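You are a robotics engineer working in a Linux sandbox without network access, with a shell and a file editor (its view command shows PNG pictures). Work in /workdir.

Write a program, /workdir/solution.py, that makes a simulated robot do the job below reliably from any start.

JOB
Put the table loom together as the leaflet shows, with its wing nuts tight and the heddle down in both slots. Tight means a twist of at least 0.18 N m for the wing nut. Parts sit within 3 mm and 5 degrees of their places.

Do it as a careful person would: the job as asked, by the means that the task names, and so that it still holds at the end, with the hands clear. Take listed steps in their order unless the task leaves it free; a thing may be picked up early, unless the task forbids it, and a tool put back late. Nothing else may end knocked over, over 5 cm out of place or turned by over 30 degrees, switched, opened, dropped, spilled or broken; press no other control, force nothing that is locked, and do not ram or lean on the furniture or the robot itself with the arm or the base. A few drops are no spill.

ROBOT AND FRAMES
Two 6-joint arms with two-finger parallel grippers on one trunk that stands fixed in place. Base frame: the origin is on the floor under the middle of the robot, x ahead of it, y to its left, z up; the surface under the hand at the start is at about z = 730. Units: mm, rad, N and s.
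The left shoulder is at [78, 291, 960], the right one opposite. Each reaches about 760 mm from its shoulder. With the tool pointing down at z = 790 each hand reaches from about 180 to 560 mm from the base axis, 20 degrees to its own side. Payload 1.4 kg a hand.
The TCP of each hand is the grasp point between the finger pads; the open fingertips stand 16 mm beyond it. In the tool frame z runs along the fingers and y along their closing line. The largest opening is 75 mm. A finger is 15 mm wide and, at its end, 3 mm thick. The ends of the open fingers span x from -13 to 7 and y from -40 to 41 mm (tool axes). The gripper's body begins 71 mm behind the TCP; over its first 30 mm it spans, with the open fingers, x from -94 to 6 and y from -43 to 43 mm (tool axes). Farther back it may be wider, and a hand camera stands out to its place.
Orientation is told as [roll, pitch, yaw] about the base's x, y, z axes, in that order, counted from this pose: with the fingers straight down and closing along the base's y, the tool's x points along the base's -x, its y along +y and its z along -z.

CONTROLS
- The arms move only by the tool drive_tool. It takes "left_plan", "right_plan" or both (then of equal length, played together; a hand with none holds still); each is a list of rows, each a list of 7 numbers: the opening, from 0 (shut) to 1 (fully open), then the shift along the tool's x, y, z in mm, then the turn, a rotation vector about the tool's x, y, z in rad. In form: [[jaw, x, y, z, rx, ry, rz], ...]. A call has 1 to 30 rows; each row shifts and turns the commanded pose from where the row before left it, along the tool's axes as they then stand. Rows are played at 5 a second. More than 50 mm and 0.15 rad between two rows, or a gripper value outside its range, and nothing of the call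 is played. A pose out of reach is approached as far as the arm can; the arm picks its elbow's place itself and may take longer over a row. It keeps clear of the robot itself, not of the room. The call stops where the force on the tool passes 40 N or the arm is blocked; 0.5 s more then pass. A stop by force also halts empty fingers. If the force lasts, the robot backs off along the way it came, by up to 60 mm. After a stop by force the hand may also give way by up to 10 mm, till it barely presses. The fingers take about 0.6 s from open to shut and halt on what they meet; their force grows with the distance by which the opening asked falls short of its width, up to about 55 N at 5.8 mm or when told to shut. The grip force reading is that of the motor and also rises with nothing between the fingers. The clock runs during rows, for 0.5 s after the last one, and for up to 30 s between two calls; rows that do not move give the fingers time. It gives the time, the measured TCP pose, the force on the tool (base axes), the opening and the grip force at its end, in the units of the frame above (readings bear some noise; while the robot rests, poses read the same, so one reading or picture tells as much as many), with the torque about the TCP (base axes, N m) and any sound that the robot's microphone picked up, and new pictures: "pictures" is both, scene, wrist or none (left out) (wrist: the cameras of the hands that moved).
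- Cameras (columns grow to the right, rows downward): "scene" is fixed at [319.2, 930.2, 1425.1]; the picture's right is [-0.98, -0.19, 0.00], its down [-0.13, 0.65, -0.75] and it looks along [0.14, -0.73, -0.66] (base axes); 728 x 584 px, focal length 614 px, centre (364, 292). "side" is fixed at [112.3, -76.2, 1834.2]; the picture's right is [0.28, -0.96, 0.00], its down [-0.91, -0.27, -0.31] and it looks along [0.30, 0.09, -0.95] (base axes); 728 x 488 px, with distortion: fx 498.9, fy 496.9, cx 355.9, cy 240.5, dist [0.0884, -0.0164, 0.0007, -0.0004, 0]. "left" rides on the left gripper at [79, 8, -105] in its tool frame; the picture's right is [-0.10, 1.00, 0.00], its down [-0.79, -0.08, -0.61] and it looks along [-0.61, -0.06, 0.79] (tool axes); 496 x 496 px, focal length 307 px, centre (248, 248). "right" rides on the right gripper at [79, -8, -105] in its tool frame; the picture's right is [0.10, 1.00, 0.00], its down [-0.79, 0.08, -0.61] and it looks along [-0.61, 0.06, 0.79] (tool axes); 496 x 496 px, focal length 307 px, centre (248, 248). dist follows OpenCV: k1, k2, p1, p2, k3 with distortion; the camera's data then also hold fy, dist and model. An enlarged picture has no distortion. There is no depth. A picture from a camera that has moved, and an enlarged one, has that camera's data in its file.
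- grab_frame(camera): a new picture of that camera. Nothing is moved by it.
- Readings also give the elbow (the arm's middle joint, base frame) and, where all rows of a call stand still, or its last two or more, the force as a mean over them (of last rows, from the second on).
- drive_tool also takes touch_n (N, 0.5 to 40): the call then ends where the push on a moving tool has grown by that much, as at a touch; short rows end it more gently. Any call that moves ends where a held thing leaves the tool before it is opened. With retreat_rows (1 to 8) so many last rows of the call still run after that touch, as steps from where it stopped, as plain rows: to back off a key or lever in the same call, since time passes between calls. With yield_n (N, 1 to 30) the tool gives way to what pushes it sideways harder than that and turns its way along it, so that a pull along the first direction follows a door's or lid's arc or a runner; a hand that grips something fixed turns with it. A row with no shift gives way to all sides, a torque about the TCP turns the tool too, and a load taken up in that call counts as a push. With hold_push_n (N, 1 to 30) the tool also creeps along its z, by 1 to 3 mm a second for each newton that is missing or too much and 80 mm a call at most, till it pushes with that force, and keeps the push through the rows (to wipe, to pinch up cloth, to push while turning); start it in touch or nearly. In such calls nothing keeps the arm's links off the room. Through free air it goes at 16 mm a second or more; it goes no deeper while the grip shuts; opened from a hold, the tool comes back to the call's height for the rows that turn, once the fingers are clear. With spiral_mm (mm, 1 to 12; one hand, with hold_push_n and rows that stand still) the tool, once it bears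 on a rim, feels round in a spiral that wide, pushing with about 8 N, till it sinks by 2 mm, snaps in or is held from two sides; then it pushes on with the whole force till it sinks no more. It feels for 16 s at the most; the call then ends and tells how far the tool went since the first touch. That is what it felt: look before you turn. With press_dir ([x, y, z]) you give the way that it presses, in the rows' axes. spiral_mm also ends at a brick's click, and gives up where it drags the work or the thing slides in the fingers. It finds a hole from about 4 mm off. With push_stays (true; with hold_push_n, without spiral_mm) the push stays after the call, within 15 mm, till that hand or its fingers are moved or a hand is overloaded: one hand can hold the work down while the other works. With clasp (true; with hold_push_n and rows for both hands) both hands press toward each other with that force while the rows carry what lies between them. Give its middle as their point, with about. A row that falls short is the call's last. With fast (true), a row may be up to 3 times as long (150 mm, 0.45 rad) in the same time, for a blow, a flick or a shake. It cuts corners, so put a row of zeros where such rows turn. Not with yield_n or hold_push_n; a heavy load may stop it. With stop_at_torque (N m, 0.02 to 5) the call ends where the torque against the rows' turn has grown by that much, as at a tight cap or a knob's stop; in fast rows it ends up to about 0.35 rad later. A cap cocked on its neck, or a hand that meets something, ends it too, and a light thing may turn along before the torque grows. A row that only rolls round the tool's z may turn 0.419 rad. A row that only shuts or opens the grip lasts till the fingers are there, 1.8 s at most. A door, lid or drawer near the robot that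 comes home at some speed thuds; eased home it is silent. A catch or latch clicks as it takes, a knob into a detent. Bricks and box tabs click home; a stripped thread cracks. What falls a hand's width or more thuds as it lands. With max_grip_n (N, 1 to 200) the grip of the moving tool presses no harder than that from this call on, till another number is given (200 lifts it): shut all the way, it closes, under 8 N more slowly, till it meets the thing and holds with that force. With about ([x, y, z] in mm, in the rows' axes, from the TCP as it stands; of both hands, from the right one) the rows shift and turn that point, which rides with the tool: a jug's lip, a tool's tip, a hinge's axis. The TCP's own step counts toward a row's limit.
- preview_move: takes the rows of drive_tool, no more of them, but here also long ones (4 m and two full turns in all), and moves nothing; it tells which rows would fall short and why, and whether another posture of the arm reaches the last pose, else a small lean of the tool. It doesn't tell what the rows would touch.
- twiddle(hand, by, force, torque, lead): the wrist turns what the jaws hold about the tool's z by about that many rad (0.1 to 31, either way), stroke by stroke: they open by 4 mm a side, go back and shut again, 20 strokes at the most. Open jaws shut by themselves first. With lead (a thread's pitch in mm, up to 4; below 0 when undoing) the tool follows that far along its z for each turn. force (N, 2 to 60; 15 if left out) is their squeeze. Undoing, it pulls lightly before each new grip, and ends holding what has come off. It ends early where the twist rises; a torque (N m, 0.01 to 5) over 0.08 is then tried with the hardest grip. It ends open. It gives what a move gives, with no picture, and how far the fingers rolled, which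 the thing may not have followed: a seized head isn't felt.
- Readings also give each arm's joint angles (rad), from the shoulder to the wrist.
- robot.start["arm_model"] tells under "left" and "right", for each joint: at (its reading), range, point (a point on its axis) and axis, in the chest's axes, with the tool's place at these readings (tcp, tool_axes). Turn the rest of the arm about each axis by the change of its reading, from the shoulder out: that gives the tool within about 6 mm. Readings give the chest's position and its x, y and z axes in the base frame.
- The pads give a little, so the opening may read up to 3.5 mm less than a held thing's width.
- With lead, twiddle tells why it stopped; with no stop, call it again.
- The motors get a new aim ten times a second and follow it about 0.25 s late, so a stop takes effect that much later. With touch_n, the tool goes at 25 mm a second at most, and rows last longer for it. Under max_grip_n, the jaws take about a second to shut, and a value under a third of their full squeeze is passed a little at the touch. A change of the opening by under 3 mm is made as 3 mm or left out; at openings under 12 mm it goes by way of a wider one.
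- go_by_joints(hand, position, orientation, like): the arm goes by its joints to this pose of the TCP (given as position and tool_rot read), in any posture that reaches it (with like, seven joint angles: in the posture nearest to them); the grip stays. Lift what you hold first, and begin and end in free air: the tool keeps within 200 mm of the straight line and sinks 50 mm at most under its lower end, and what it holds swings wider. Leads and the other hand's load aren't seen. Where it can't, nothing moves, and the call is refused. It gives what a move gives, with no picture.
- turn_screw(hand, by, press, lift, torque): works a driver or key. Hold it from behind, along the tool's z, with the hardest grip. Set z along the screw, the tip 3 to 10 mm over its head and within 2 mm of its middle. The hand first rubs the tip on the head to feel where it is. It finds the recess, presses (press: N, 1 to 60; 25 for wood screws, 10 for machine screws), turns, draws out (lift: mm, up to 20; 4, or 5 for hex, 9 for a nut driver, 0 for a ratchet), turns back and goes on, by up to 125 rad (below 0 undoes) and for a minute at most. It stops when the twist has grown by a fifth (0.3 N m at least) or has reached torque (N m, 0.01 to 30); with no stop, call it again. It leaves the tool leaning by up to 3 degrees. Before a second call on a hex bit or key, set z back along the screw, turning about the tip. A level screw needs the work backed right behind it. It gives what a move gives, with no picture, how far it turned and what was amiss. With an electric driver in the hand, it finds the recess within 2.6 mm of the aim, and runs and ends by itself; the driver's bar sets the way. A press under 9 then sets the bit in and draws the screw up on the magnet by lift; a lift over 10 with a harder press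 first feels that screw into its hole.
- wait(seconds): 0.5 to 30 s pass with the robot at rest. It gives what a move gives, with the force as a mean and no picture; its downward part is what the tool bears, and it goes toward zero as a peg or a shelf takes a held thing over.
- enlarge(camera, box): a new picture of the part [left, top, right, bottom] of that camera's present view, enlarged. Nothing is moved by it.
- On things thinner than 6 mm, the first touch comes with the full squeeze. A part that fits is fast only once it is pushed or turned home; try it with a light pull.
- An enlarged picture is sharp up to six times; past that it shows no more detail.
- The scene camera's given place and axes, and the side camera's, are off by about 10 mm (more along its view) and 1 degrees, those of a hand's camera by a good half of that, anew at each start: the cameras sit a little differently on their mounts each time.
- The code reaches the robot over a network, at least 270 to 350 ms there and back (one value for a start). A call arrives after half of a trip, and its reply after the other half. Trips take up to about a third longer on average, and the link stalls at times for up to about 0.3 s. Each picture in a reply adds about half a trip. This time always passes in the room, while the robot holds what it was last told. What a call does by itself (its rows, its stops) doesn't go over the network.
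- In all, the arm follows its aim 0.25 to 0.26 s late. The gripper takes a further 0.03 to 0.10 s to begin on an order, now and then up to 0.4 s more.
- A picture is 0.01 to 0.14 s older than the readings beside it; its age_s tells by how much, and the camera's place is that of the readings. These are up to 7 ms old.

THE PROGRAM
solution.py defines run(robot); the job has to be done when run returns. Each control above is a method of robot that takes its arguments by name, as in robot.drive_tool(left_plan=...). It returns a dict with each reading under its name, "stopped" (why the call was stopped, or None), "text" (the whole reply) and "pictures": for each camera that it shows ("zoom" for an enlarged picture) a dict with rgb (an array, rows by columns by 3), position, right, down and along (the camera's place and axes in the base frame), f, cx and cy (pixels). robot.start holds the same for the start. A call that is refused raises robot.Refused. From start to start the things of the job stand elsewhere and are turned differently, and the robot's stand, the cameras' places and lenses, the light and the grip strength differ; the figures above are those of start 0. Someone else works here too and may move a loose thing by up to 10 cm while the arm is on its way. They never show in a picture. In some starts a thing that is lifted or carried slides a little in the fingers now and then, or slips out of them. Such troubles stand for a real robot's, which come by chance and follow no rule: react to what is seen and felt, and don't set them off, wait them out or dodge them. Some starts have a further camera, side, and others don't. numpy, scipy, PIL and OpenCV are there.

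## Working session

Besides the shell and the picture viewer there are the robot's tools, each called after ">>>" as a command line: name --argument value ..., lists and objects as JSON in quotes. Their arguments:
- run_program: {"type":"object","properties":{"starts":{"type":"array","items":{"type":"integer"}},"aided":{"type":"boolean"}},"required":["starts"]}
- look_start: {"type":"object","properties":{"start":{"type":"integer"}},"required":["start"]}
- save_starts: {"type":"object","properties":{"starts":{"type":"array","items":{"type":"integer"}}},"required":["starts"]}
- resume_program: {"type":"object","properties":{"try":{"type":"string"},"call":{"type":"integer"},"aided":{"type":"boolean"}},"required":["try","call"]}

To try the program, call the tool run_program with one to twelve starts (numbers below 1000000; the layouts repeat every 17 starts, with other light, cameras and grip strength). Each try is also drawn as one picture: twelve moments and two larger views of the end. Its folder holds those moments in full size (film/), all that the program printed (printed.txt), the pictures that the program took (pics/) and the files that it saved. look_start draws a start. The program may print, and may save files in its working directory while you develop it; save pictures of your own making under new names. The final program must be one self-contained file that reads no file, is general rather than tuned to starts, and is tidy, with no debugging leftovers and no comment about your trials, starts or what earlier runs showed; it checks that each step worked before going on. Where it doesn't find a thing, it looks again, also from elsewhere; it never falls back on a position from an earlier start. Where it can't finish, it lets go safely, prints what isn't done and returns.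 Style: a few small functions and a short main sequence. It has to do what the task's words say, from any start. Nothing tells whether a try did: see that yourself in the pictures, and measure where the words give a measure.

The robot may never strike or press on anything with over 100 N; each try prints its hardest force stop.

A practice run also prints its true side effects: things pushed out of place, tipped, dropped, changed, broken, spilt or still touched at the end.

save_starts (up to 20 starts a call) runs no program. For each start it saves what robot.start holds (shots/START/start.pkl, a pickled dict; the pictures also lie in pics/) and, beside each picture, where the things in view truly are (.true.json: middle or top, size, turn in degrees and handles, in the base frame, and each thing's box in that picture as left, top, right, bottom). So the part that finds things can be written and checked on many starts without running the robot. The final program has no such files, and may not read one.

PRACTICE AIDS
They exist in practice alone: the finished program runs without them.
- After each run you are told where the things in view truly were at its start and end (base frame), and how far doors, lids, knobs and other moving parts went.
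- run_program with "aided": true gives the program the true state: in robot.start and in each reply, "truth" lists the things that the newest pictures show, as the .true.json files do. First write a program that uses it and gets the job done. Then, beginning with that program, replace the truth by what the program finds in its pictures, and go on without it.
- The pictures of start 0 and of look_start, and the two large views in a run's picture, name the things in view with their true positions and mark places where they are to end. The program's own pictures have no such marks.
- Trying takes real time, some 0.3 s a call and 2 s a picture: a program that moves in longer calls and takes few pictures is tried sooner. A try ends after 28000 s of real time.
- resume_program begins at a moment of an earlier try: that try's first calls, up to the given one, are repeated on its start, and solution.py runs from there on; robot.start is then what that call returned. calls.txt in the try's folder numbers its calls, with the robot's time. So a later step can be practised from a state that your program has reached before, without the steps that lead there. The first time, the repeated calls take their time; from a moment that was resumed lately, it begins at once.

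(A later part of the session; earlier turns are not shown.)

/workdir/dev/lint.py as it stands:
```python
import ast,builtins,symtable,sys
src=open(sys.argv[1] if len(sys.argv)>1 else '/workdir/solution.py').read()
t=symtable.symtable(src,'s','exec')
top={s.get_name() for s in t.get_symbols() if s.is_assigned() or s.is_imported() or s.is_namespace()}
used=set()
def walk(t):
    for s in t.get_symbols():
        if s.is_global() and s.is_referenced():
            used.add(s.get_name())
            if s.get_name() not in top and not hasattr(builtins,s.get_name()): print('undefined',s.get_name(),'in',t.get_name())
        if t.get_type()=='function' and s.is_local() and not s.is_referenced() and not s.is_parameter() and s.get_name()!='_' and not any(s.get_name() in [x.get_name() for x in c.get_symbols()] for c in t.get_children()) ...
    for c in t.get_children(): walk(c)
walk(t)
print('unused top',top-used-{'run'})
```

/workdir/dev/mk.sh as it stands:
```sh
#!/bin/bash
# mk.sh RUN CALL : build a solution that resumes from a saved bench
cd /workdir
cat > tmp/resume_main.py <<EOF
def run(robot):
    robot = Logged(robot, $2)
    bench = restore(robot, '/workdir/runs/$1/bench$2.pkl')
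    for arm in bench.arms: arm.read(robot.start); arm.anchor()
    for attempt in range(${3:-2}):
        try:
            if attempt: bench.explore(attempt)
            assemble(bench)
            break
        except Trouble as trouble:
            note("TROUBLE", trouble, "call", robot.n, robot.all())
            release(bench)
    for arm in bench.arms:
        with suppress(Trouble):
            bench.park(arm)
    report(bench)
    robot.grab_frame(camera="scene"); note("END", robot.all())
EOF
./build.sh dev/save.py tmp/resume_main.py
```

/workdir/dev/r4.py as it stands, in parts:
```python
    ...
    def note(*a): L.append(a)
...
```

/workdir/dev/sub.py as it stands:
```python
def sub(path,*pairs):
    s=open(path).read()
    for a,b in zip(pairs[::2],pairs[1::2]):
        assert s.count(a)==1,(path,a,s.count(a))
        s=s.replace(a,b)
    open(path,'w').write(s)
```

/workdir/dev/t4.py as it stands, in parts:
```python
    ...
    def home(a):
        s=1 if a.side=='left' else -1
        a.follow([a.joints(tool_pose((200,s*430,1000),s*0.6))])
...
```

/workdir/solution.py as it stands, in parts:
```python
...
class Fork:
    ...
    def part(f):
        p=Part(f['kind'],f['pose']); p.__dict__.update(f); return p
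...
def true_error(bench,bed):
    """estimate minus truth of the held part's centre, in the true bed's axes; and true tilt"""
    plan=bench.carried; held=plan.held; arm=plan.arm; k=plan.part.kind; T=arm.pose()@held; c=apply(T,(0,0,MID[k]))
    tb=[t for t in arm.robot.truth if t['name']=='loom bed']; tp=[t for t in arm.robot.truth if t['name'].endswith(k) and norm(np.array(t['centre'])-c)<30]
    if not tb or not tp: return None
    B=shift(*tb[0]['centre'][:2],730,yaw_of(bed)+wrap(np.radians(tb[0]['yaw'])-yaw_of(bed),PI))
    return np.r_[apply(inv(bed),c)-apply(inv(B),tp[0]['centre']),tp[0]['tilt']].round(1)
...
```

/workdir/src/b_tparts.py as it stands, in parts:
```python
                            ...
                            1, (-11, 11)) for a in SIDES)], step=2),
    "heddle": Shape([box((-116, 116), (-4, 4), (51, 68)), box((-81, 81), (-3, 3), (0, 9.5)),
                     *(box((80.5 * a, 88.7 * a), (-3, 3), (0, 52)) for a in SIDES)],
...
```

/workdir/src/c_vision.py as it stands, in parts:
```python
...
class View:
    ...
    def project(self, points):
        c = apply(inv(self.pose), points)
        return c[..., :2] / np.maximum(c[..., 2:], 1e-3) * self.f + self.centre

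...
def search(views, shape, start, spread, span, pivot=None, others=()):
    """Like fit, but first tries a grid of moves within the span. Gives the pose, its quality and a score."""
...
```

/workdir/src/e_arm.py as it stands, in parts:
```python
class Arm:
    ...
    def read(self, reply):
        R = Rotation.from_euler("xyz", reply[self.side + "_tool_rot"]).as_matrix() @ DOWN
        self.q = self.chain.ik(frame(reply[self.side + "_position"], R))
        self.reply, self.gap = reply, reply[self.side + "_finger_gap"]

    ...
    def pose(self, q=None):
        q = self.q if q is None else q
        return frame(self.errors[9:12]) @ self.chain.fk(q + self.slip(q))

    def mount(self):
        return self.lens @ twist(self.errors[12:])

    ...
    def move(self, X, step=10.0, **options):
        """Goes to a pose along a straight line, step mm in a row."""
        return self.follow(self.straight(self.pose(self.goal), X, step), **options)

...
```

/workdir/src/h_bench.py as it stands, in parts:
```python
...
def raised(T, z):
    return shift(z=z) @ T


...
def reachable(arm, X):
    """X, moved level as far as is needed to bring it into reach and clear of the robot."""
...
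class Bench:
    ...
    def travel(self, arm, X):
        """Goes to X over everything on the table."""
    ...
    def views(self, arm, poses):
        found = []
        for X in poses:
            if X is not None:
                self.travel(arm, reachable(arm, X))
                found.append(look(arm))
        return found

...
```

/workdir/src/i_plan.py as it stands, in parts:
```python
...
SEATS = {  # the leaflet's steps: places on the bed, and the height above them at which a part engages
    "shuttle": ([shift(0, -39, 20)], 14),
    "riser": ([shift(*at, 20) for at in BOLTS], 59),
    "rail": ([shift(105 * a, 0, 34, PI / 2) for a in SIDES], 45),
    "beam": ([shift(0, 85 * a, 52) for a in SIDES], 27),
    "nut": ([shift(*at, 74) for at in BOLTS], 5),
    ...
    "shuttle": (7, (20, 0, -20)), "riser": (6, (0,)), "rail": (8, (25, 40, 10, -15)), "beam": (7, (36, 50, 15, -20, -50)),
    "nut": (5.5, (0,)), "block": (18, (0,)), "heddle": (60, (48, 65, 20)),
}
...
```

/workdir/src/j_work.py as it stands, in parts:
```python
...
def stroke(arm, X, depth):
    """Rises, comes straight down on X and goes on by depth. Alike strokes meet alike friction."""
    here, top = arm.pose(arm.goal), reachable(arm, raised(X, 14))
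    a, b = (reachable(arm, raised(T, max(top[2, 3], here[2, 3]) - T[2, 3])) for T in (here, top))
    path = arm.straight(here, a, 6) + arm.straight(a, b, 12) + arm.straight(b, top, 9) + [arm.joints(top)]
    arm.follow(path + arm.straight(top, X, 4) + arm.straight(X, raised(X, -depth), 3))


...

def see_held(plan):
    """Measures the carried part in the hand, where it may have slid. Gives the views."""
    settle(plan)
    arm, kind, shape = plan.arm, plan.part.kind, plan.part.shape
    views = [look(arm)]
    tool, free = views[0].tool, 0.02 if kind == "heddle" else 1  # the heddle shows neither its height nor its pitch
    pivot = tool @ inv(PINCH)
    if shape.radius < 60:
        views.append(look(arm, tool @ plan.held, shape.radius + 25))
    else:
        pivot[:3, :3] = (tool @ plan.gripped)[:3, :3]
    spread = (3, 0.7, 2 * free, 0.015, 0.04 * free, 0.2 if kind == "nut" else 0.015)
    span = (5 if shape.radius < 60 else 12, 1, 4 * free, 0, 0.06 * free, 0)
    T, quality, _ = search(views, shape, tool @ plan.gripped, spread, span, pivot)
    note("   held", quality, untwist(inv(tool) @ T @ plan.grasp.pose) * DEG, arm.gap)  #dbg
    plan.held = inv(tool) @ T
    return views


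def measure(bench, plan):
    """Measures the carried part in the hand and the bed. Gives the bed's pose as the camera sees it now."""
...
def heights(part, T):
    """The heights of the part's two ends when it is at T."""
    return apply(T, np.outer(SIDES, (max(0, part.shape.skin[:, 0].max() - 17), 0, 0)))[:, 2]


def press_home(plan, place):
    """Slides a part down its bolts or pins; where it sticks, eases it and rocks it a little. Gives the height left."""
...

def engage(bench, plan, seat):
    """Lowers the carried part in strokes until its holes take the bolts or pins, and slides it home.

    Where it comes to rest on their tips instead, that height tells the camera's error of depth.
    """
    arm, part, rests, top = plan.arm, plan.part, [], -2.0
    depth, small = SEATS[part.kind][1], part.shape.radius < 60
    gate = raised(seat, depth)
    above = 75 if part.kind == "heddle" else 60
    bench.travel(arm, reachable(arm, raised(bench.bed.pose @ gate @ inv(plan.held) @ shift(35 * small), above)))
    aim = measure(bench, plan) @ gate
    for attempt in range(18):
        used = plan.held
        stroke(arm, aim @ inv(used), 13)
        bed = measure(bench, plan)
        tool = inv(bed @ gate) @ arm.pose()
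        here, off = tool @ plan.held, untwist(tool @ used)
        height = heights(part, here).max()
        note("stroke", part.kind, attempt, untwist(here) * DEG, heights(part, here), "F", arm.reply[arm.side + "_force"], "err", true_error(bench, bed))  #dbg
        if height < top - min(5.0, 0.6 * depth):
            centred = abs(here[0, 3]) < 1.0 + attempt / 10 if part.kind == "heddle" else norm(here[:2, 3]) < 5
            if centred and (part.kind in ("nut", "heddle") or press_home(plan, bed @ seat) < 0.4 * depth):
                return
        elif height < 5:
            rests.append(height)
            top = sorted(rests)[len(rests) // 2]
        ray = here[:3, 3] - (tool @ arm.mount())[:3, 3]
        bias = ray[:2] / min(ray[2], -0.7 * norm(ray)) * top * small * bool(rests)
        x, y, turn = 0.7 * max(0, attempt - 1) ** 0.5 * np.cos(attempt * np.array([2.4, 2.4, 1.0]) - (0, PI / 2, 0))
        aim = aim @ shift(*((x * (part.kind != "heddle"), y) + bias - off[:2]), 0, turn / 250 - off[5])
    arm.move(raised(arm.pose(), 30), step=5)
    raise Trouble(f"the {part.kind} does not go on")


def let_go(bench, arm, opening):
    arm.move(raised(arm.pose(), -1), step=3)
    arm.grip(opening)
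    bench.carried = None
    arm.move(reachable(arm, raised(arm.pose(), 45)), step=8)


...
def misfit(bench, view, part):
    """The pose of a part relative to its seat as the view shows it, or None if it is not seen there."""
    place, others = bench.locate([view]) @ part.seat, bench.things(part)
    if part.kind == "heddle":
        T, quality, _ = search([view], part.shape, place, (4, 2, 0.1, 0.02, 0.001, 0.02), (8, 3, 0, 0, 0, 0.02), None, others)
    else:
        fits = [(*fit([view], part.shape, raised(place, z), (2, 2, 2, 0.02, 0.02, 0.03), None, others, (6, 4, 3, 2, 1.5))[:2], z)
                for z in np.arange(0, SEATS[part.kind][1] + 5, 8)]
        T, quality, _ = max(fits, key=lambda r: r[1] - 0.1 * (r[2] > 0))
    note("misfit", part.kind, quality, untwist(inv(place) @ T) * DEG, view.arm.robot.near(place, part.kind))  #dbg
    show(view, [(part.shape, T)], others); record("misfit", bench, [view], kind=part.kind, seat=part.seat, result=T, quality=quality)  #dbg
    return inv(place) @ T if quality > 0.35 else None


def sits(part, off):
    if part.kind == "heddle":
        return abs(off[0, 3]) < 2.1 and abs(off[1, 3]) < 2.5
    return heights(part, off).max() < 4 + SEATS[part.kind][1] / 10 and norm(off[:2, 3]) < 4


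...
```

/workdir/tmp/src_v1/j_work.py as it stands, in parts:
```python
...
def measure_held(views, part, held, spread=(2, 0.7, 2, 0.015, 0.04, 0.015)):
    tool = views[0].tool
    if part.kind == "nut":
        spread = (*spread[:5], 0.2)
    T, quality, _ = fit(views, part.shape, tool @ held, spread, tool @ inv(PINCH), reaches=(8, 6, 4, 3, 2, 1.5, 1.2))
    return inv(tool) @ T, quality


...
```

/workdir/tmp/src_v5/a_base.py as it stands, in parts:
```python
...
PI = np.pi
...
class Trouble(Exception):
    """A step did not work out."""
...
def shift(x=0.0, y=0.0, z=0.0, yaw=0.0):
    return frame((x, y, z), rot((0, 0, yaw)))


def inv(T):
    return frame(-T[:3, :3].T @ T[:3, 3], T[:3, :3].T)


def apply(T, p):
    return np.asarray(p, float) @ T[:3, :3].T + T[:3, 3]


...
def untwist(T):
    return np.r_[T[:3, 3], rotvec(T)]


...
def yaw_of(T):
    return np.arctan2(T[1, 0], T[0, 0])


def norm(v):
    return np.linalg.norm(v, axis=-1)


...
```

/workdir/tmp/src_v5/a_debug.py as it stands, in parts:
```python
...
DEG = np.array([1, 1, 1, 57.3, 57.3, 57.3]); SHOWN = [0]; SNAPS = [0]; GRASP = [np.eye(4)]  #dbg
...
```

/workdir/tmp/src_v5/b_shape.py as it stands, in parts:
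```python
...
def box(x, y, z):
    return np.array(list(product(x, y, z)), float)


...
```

```bash
cd /workdir; python - <<'E'
exec(open('dev/sub.py').read())
sub('src/b_tparts.py','box((-116, 116), (-4, 4), (51, 68))','box((-116, 116), (-3.8, 3.8), (51, 68))')
sub('src/i_plan.py','"heddle": (60, (48, 65, 20))','"heddle": (60, (48, 65))')
sub('src/j_work.py','''def see_held(plan):''','''def bar_end(view, T):
    """The heddle's pose, slid along its bar to the first sharp change of colour on the way out to the near end."""
    side, steps = np.sign(apply(inv(T), view.pose[:3, 3])[0]), np.arange(-12, 10, 0.25)
    strip = view.project(apply(T, box(side * (116 + steps), range(-2, 3), [68]))).reshape(-1, 5, 2)
    colour = cv2.remap(np.log(view.rgb + np.float32(20)), np.float32(strip), None, cv2.INTER_CUBIC,
                       borderMode=cv2.BORDER_REPLICATE).mean(1)
    change = norm(colour[4:] - colour[:-4])
    sharp = np.flatnonzero(change > max(0.15, 4 * np.median(change[:20])))
    note("   end", side, change[::2].round(2)[sharp[0] // 2 - 2:][:12] if len(sharp) else None, steps[sharp[:1]] + .5)  #dbg
    return T @ shift(side * steps[sharp[0] + 2 + change[sharp[0]:][:5].argmax()]) if len(sharp) else T


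def see_held(plan):''',
'''    tool, free = views[0].tool, 0.02 if kind == "heddle" else 1  # the heddle shows neither its height nor its pitch
''','''    tool = views[0].tool
''',
'''    spread = (3, 0.7, 2 * free, 0.015, 0.04 * free, 0.2 if kind == "nut" else 0.015)
    span = (5 if shape.radius < 60 else 12, 1, 4 * free, 0, 0.06 * free, 0)
    T, quality, _ = search(views, shape, tool @ plan.gripped, spread, span, pivot)
''','''    if kind == "heddle":  # seen edge-on, it shows neither its height nor its pitch
        T, quality, _ = search(views, shape, tool @ plan.gripped, (0.1, 0.7, 0.1, 0.015, 0.001, 0.015), (0, 1, 0, 0, 0, 0), pivot)
        T = bar_end(views[0], T)
    else:
        spread, span = (3, 0.7, 2, 0.015, 0.04, 0.2 if kind == "nut" else 0.015), (5 if shape.radius < 60 else 12, 1, 4, 0, 0.06, 0)
        T, quality, _ = search(views, shape, tool @ plan.gripped, spread, span, pivot)
''',
'''    above = 75 if part.kind == "heddle" else 60
    bench.travel(arm, reachable(arm, raised(bench.bed.pose @ gate @ inv(plan.held) @ shift(35 * small), above)))
    aim = measure(bench, plan) @ gate
    for attempt in range(18):
''','''    above = 85 if part.kind == "heddle" else 60
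    bench.travel(arm, reachable(arm, raised(bench.bed.pose @ gate @ inv(plan.held) @ shift(35 * small), above)))
    aim = measure(bench, plan) @ gate
    for height in (70, 30) * (part.kind == "heddle"):  # its frame has to pass between the blocks and the rails
        aim = line_up(bench, plan, gate, aim, height)
    for attempt in range(18):
''',
'''        elif height < 5:
            rests.append(height)''','''        elif part.kind == "heddle" and height > 7:
            break
        elif height < 5:
            rests.append(height)''',
'''def engage(bench, plan, seat):''','''def line_up(bench, plan, gate, aim, height):
    """Corrects the aim at a gate in strokes that end in free air, that high above it."""
    for _ in range(4):
        used = plan.held
        stroke(plan.arm, raised(aim @ inv(used), height), 13)
        off = untwist(inv(measure(bench, plan) @ gate) @ plan.arm.pose() @ used)
        note("hover", height, off * DEG, "F", plan.arm.reply[plan.arm.side + "_force"], "err", true_error(bench, bench.bed.pose))  #dbg
        aim = aim @ shift(*-off[:2], 0, -off[5])
        if norm(off[:2]) < 2:
            break
    return aim


def engage(bench, plan, seat):''',
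'''(8, 3, 0, 0, 0, 0.02), None, others)
''','''(8, 3, 0, 0, 0, 0.02), None, others)
        T = bar_end(view, T)
''',
'''abs(off[0, 3]) < 2.1 and abs(off[1, 3]) < 2.5''','''abs(off[0, 3]) < 2.1 and abs(off[1, 3]) + 100 * abs(yaw_of(off)) < 3''')
E
dev/mk.sh 034_start16 797 2
```

```text
(no output)
```

>>> resume_program --try "034_start16" --call 797 --aided true

```text
start 16: the program ran to its end; ended at 2328 s after 49 calls; force stops 0; side effects: none; picture: runs/038_start16/film.png
truly, at the start (base frame, mm): loom bed middle [345.0, 61.0, 770.0], turned 1.0 degrees; frame riser middle [537.0, -98.0, 737.0], turned -137.0 degrees; frame riser middle [263.0, -406.0, 737.0], turned 17.0 degrees; frame riser middle [205.0, -284.0, 737.0], turned 55.0 degrees; frame riser middle [400.0, -135.0, 737.0], turned -148.0 degrees; side rail middle [300.0, 329.0, 746.0], turned 94.0 degrees; side rail middle [523.0, 414.0, 746.0], turned -76.0 degrees; warp beam middle [353.0, 228.0, 741.0], turned -2.0 degrees; warp beam middle [370.0, 277.0, 741.0], turned 1.0 degrees; heddle block middle [611.0, 87.0, 751.0], turned -159.0 degrees; heddle block middle [218.0, -167.0, 751.0], turned -129.0 degrees; rigid heddle middle [534.0, 73.0, 772.0], turned -96.0 degrees; wound shuttle middle [538.0, -321.0, 739.0], turned -60.0 degrees; wing nut middle [429.0, -218.0, 739.0], turned -7.0 degrees; wing nut middle [360.0, -316.0, 739.0], turned 177.0 degrees; wing nut middle [382.0, -365.0, 739.0], turned 134.0 degrees
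truly, at the end (base frame, mm): loom bed middle [342.0, 69.0, 770.0], turned 0.0 degrees; frame riser middle [446.0, -17.0, 757.0], turned -111.0 degrees; frame riser middle [237.0, -16.0, 757.0], turned -5.0 degrees; side rail middle [237.0, 70.0, 780.0], turned 180.0 degrees; side rail middle [447.0, 68.0, 780.0], turned 180.0 degrees; warp beam middle [342.0, 154.0, 793.0], turned 0.0 degrees; warp beam middle [341.0, -16.0, 793.0], turned -1.0 degrees; heddle block middle [447.0, 68.0, 803.0], turned 180.0 degrees; heddle block middle [237.0, 71.0, 803.0], turned 180.0 degrees; rigid heddle middle [341.0, 70.0, 794.0], turned -1.0 degrees; wound shuttle middle [341.0, 30.0, 759.0], turned -1.0 degrees; wing nut middle [448.0, 153.0, 807.0], turned -14.0 degrees; wing nut middle [238.0, 155.0, 807.0], turned 99.0 degrees; wing nut middle [446.0, -17.0, 807.0], turned 64.0 degrees; wing nut middle [236.0, -15.0, 807.0], turned -9.0 degrees; button tin middle [310.0, -565.0, 738.0], turned -80.0 degrees
The loom is put together.
```

```bash
cd /workdir; cut -c1-200 runs/038_start16/notes.txt | grep -v "show"
```

```text
PLAN heddle left [532.  77.] [342.  73. 760.] 0.0 -1.1 call 797 t 6855.32
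inspect heddle [3.88 2.57 0.  ] 0.1 0.74 0
inspect heddle [-0.6  -0.85 -0.01] -0.15 0.51 0
at grasp [-0.87 -2.8  -3.2 ] [ 3.28 -2.34 -3.22] F [6.5, -3.3, 0.0]
inspect heddle [-0.56 -2.8  -0.01] -0.26 0.5 0
at grasp [-0.36 -2.85 -1.85] [ 3.31 -1.97 -1.88] F [6.9, -3.1, 0.5]
gripped 7.0 7.6
lifted 7.0
   end -1.0 [0.02 0.04 0.16 0.28 0.59 0.88 0.43 0.06 0.1  0.09 0.12 0.02] [-1.]
   held 0.56 [-2.91 -0.33  1.82 -0.96 -0.58 -0.13] 7.0
   bed 0.67 [-1.39 -0.15  0.4   0.02  0.16  0.07]
   end -1.0 [0.02 0.04 0.16 0.28 0.63 0.81 0.35 0.05 0.16 0.07 0.16 0.05] [-1.]
   held 0.52 [-2.9  -0.52  1.82 -1.08 -0.58 -0.04] 7.0
   bed 0.68 [ 0.48  1.06 -0.5  -0.03  0.24  0.25]
hover 70 [-3.14 -0.58 60.38 -0.04  0.09 -0.56] F [-0.4, -0.7, 1.3] err [ 1.5  0.3 -2.1  1. ]
   end -1.0 [0.02 0.03 0.16 0.27 0.58 0.81 0.36 0.05 0.19 0.32 0.09 0.04] [-1.]
   held 0.52 [-2.91 -0.48  1.82 -1.06 -0.58 -0.06] 7.0
   bed 0.68 [ 0.28  0.37 -0.31  0.06  0.26  0.1 ]
hover 70 [-1.21 -0.85 59.84  0.08  0.31  0.28] F [-0.4, -0.9, 0.8] err [ 1.6  0.  -2.5  1. ]
   end -1.0 [0.01 0.04 0.18 0.28 0.64 0.81 0.34 0.09 0.28 0.66 0.41 0.08] [-1.]
   held 0.54 [-2.89 -0.62  1.82 -1.08 -0.58  0.13] 7.0
   bed 0.64 [-0.44 -0.71 -0.26  0.05  0.31 -0.1 ]
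hover 30 [ 0.91  0.34 20.55 -0.08  0.11 -0.03] F [0.4, -0.8, 1.5] err [ 1.5  0.  -1.7  1. ]
   end -1.0 [0.03 0.04 0.18 0.3  0.78 0.91 0.28 0.04 0.29 1.49 0.18 1.59] [-1.]
   held 0.55 [-2.89 -0.55  1.83  0.83 -0.58  0.11] 7.0
   bed 0.66 [-0.93 -1.05 -0.26  0.13  0.41 -0.15]
stroke heddle 0 [ 1.1  -2.44 -8.73 -2.3  -0.22  0.17] [-9.1  -8.37] F [0.9, 0.0, 1.0] err [ 1.  -1.1 -1.8  2. ]
   end -1.0 [0.02 0.05 0.19 0.32 0.79 0.86 0.25 0.04 0.29 0.96 0.72 0.94] [-1.]
   held 0.64 [-2.89 -0.54  1.83  1.48 -0.58  0.26] 7.0
   bed 0.65 [-0.47 -0.14  0.04  0.14  0.35 -0.09]
stroke heddle 1 [ 1.88 -1.48 -9.38 -1.29 -0.36 -0.12] [-10.01  -8.75] F [1.5, 1.0, 1.7] err [ 0.7 -1.7 -1.4  1. ]
   end -1.0 [0.01 0.04 0.19 0.31 0.75 0.85 0.27 0.09 0.37 0.24 0.4  0.31] [-1.]
   held 0.51 [-2.87 -0.52  1.83 -1.02 -0.58  0.03] 7.0
   bed 0.65 [ 0.46 -0.3  -0.85  0.06  0.09 -0.01]
stroke heddle 2 [-1.84  4.53  4.31  2.26  0.38  0.44] [4.95 3.67] F [3.0, -0.8, 9.9] err [ 1.4  0.2 -1.7  2. ]
   end -1.0 [0.02 0.03 0.17 0.29 0.73 0.86 0.3  0.06 0.23 0.56 0.17 0.65] [-1.]
   held 0.6 [-2.89 -0.57  1.83  1.24 -0.58  0.18] 7.0
   bed 0.64 [ 0.38  0.52 -1.04  0.01  0.13  0.1 ]
stroke heddle 3 [-1.55 -3.14  3.52 -2.47  0.85 -0.56] [4.96 2.08] F [2.4, -1.1, 10.1] err [ 1.  -1.7 -1.5  2. ]
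   end -1.0 [0.02 0.04 0.18 0.32 0.84 1.01 0.38 0.09 0.28 0.76 0.37 0.39] [-1.]
   held 0.55 [-2.89 -0.54  1.83  0.76 -0.58  0.14] 7.0
   bed 0.61 [-0.82 -0.08  0.08  0.05  0.12 -0.11]
stroke heddle 4 [  3.5   -0.39 -10.1    0.07   0.1    0.16] [ -9.93 -10.28] F [0.0, 0.3, 1.1] err [ 1.6 -1.4 -2.1  1. ]
   end -1.0 [0.02 0.05 0.17 0.31 0.79 0.87 0.27 0.08 0.07 0.18 0.06 0.23] [-1.]
   held 0.49 [-2.88 -0.43  1.82 -0.91 -0.58 -0.12] 7.0
   bed 0.65 [ 0.39 -0.59 -0.85  0.    0.12 -0.04]
stroke heddle 5 [-1.63  3.52  4.13  1.35  0.36 -0.41] [4.76 3.5 ] F [4.4, -1.2, 11.8] err [ 1.6 -0.3 -1.9  1. ]
   end -1.0 [0.01 0.04 0.18 0.31 0.78 0.8  0.25 0.11 0.26 0.61 0.23 0.57] [-1.]
   held 0.57 [-2.88 -0.59  1.83  1.2  -0.58  0.13] 7.0
   bed 0.64 [ 0.1   0.5  -0.82 -0.07  0.13  0.11]
stroke heddle 6 [-0.64 -3.34  3.67 -2.61  0.7   0.12] [4.88 2.46] F [2.7, -0.4, 9.7] err [ 1.8 -1.8 -1.4  2. ]
   end -1.0 [0.03 0.06 0.19 0.32 0.86 0.89 0.23 0.05 0.24 0.98 0.66 0.14] [-1.]
   held 0.55 [-2.89 -0.56  1.83  0.79 -0.58  0.16] 7.0
   bed 0.65 [-0.47  0.3   0.07  0.41  0.21 -0.01]
stroke heddle 7 [  2.34  -0.82 -10.2   -0.55  -0.08   0.27] [-10.34 -10.06] F [0.2, 0.7, 0.9] err [ 1.3 -1.5 -2.2  1. ]
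   end -1.0 [0.01 0.04 0.18 0.31 0.79 0.88 0.27 0.07 0.29 0.46 0.37 0.53] [-1.]
   held 0.5 [-2.87 -0.44  1.83 -0.98 -0.58 -0.05] 7.0
   bed 0.67 [ 0.11 -0.99 -0.96  0.07  0.15 -0.06]
stroke heddle 8 [-1.58  3.79  4.32  1.51  0.23  0.76] [4.7  3.94] F [2.6, -1.1, 10.6] err [ 1.6 -0.1 -1.7  1. ]
   end -1.0 [0.01 0.04 0.18 0.3  0.78 0.83 0.25 0.08 0.2  0.42 0.21 0.5 ] [-1.]
   held 0.6 [-2.89 -0.59  1.83  1.14 -0.58  0.11] 7.0
   bed 0.65 [ 0.64  1.01 -0.9   0.13  0.15  0.11]
stroke heddle 9 [-1.55 -1.8   3.55 -2.39  0.68 -0.41] [4.72 2.39] F [2.7, -1.0, 9.7] err [ 0.9 -1.4 -1.5  2. ]
   end -1.0 [0.02 0.06 0.2  0.34 0.85 0.85 0.22 0.06 0.25 0.68 0.41 0.04] [-1.]
   held 0.55 [-2.89 -0.53  1.83  0.85 -0.58  0.08] 7.0
   bed 0.62 [-0.73 -0.58  0.02 -0.3   0.19 -0.13]
stroke heddle 10 [  1.93  -0.39 -11.03   0.22   0.11  -0.32] [-10.85 -11.22] F [0.5, 0.1, 0.6] err [ 1.  -1.5 -2.   1. ]
   bed 0.59 [ 0.14  0.37  1.24 -0.29 -0.01 -0.06]
   end -1.0 [0.03 0.06 0.16 0.29 0.73 0.83 0.27 0.1  0.07 0.09 0.59 0.14] [0.]
misfit heddle 0.78 [-0.09 -0.11  0.    0.12 -0.   -0.18] ['heddle[341, 70, 794] -1/0']
END bed[342, 69, 770] 0/0; riser[446, -17, 757] -111/0; riser[237, -16, 757] -5/0; rail[237, 70, 780] 180/0; rail[447, 68, 780] 180/0; beam[342, 154, 793] 0/0; beam[341, -16, 793] -1/0; block[447, 68,
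```

```bash
cd /workdir; python - <<'E'
import re
s=open('src/j_work.py').read()
a=s.index('def line_up('); b=s.index('def let_go(')
s=s[:a]+'''def approach(bench, plan, gate, height):
    """Carries the part to that height over a gate on the bed. Gives the gate's pose as the camera sees it."""
    aside = shift(35 * (plan.part.shape.radius < 60))
    bench.travel(plan.arm, reachable(plan.arm, raised(bench.bed.pose @ gate @ inv(plan.held) @ aside, height)))
    return measure(bench, plan) @ gate


def thread(bench, plan, seat):
    """Lowers the carried part in strokes until its holes take the bolts or pins, and slides it home. True if it went.

    Where it comes to rest on their tips instead, that height tells the camera's error of depth.
    """
    arm, part, rests, top = plan.arm, plan.part, [], -2.0
    depth = SEATS[part.kind][1]
    gate = raised(seat, depth)
    aim = approach(bench, plan, gate, 60)
    for attempt in range(18):
        used = plan.held
        stroke(arm, aim @ inv(used), 13)
        bed = measure(bench, plan)
        tool = inv(bed @ gate) @ arm.pose()
        here, off = tool @ plan.held, untwist(tool @ used)
        height = heights(part, here).max()
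        note("stroke", part.kind, attempt, untwist(here) * DEG, heights(part, here), "F", arm.reply[arm.side + "_force"], "err", true_error(bench, bed))  #dbg
        if height < top - min(5.0, 0.6 * depth):
            if norm(here[:2, 3]) < 5 and (part.kind == "nut" or press_home(plan, bed @ seat) < 0.4 * depth):
                return True
        elif height < 5:
            rests.append(height)
            top = sorted(rests)[len(rests) // 2]
        ray = here[:3, 3] - (tool @ arm.mount())[:3, 3]
        bias = ray[:2] / min(ray[2], -0.7 * norm(ray)) * top * (part.shape.radius < 60 and bool(rests))
        x, y, turn = 0.7 * max(0, attempt - 1) ** 0.5 * np.cos(attempt * np.array([2.4, 2.4, 1.0]) - (0, PI / 2, 0))
        aim = aim @ shift(*((x, y) + bias - off[:2]), 0, turn / 250 - off[5])
    return False


def hang(bench, plan, seat):
    """Lowers the heddle between the blocks and into their slots, lining it up at each stage. True if it went."""
    arm, gate, ears, stages = plan.arm, raised(seat, SEATS["heddle"][1]), shift(z=50), [70, 30, 0]
    aim = approach(bench, plan, gate, 85) @ ears
    for attempt in range(20):
        stroke(arm, raised(aim @ inv(plan.held @ ears), stages[0]), 13)
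        bed = measure(bench, plan)
        here = inv(bed @ gate @ ears) @ arm.pose() @ plan.held @ ears
        x, y, height = *here[:2, 3], heights(plan.part, here).max() - stages[0]
        note("stroke heddle", stages[0], untwist(here) * DEG, heights(plan.part, here), "F", arm.reply[arm.side + "_force"], "err", true_error(bench, bed))  #dbg
        if height > 9:
            break
        if stages[0]:
            aim = aim @ shift(-0.8 * x, -0.8 * y, 0, -0.8 * yaw_of(here))
            if norm((x, y)) < 1.8 + attempt / 10:
                stages.pop(0)
        elif height > -5:  # an ear rests on a block
            aim = aim @ shift(0, -0.6 * y, 0, -0.6 * yaw_of(here))
        elif abs(x) > 1.2 + attempt / 20:
            aim = aim @ shift(-0.7 * x)
        else:
            return True
    return False


'''+s[b:]
s=s.replace('''    engage(bench, plan, seat)
''','''    if not (hang if part.kind == "heddle" else thread)(bench, plan, seat):
        arm.move(raised(arm.pose(), 30), step=5)
        raise Trouble(f"the {part.kind} does not go on")
''').replace("(0.1, 0.7, 0.1, 0.015, 0.001, 0.015)","(0.1, 0.7, 0.1, 0.003, 0.001, 0.015)")
open('src/j_work.py','w').write(s)
E
./build.sh dev/save.py; python dev/lint.py | grep undefined; cat dev/layouts.py | head -20
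```

```text
import json,glob,pickle,numpy as np,sys
ab={'loom bed':'BED','rigid heddle':'HED','warp beam':'Be','side rail':'Ra','wing nut':'N','frame riser':'r','heddle block':'bl','wound shuttle':'Sh'}
def things(s):
    th={}
    for f in glob.glob(f'/workdir/shots/{s}/pics/*.true.json'):
        for t in json.load(open(f))['things']:
            p=t['centre']; th[(t['name'],round(p[0]),round(p[1]))]=t
    return th
if __name__=='__main__':
  for s in (map(int,sys.argv[1:]) if sys.argv[1:] else range(17)):
    print(s,' '.join(f"{ab.get(k[0],k[0])}({k[1]},{k[2]}{','+str(round(t['yaw'])) if ab.get(k[0]) in('BED','HED','Be','Ra','Sh') else ''})" for k,t in sorted(things(s).items())))
```

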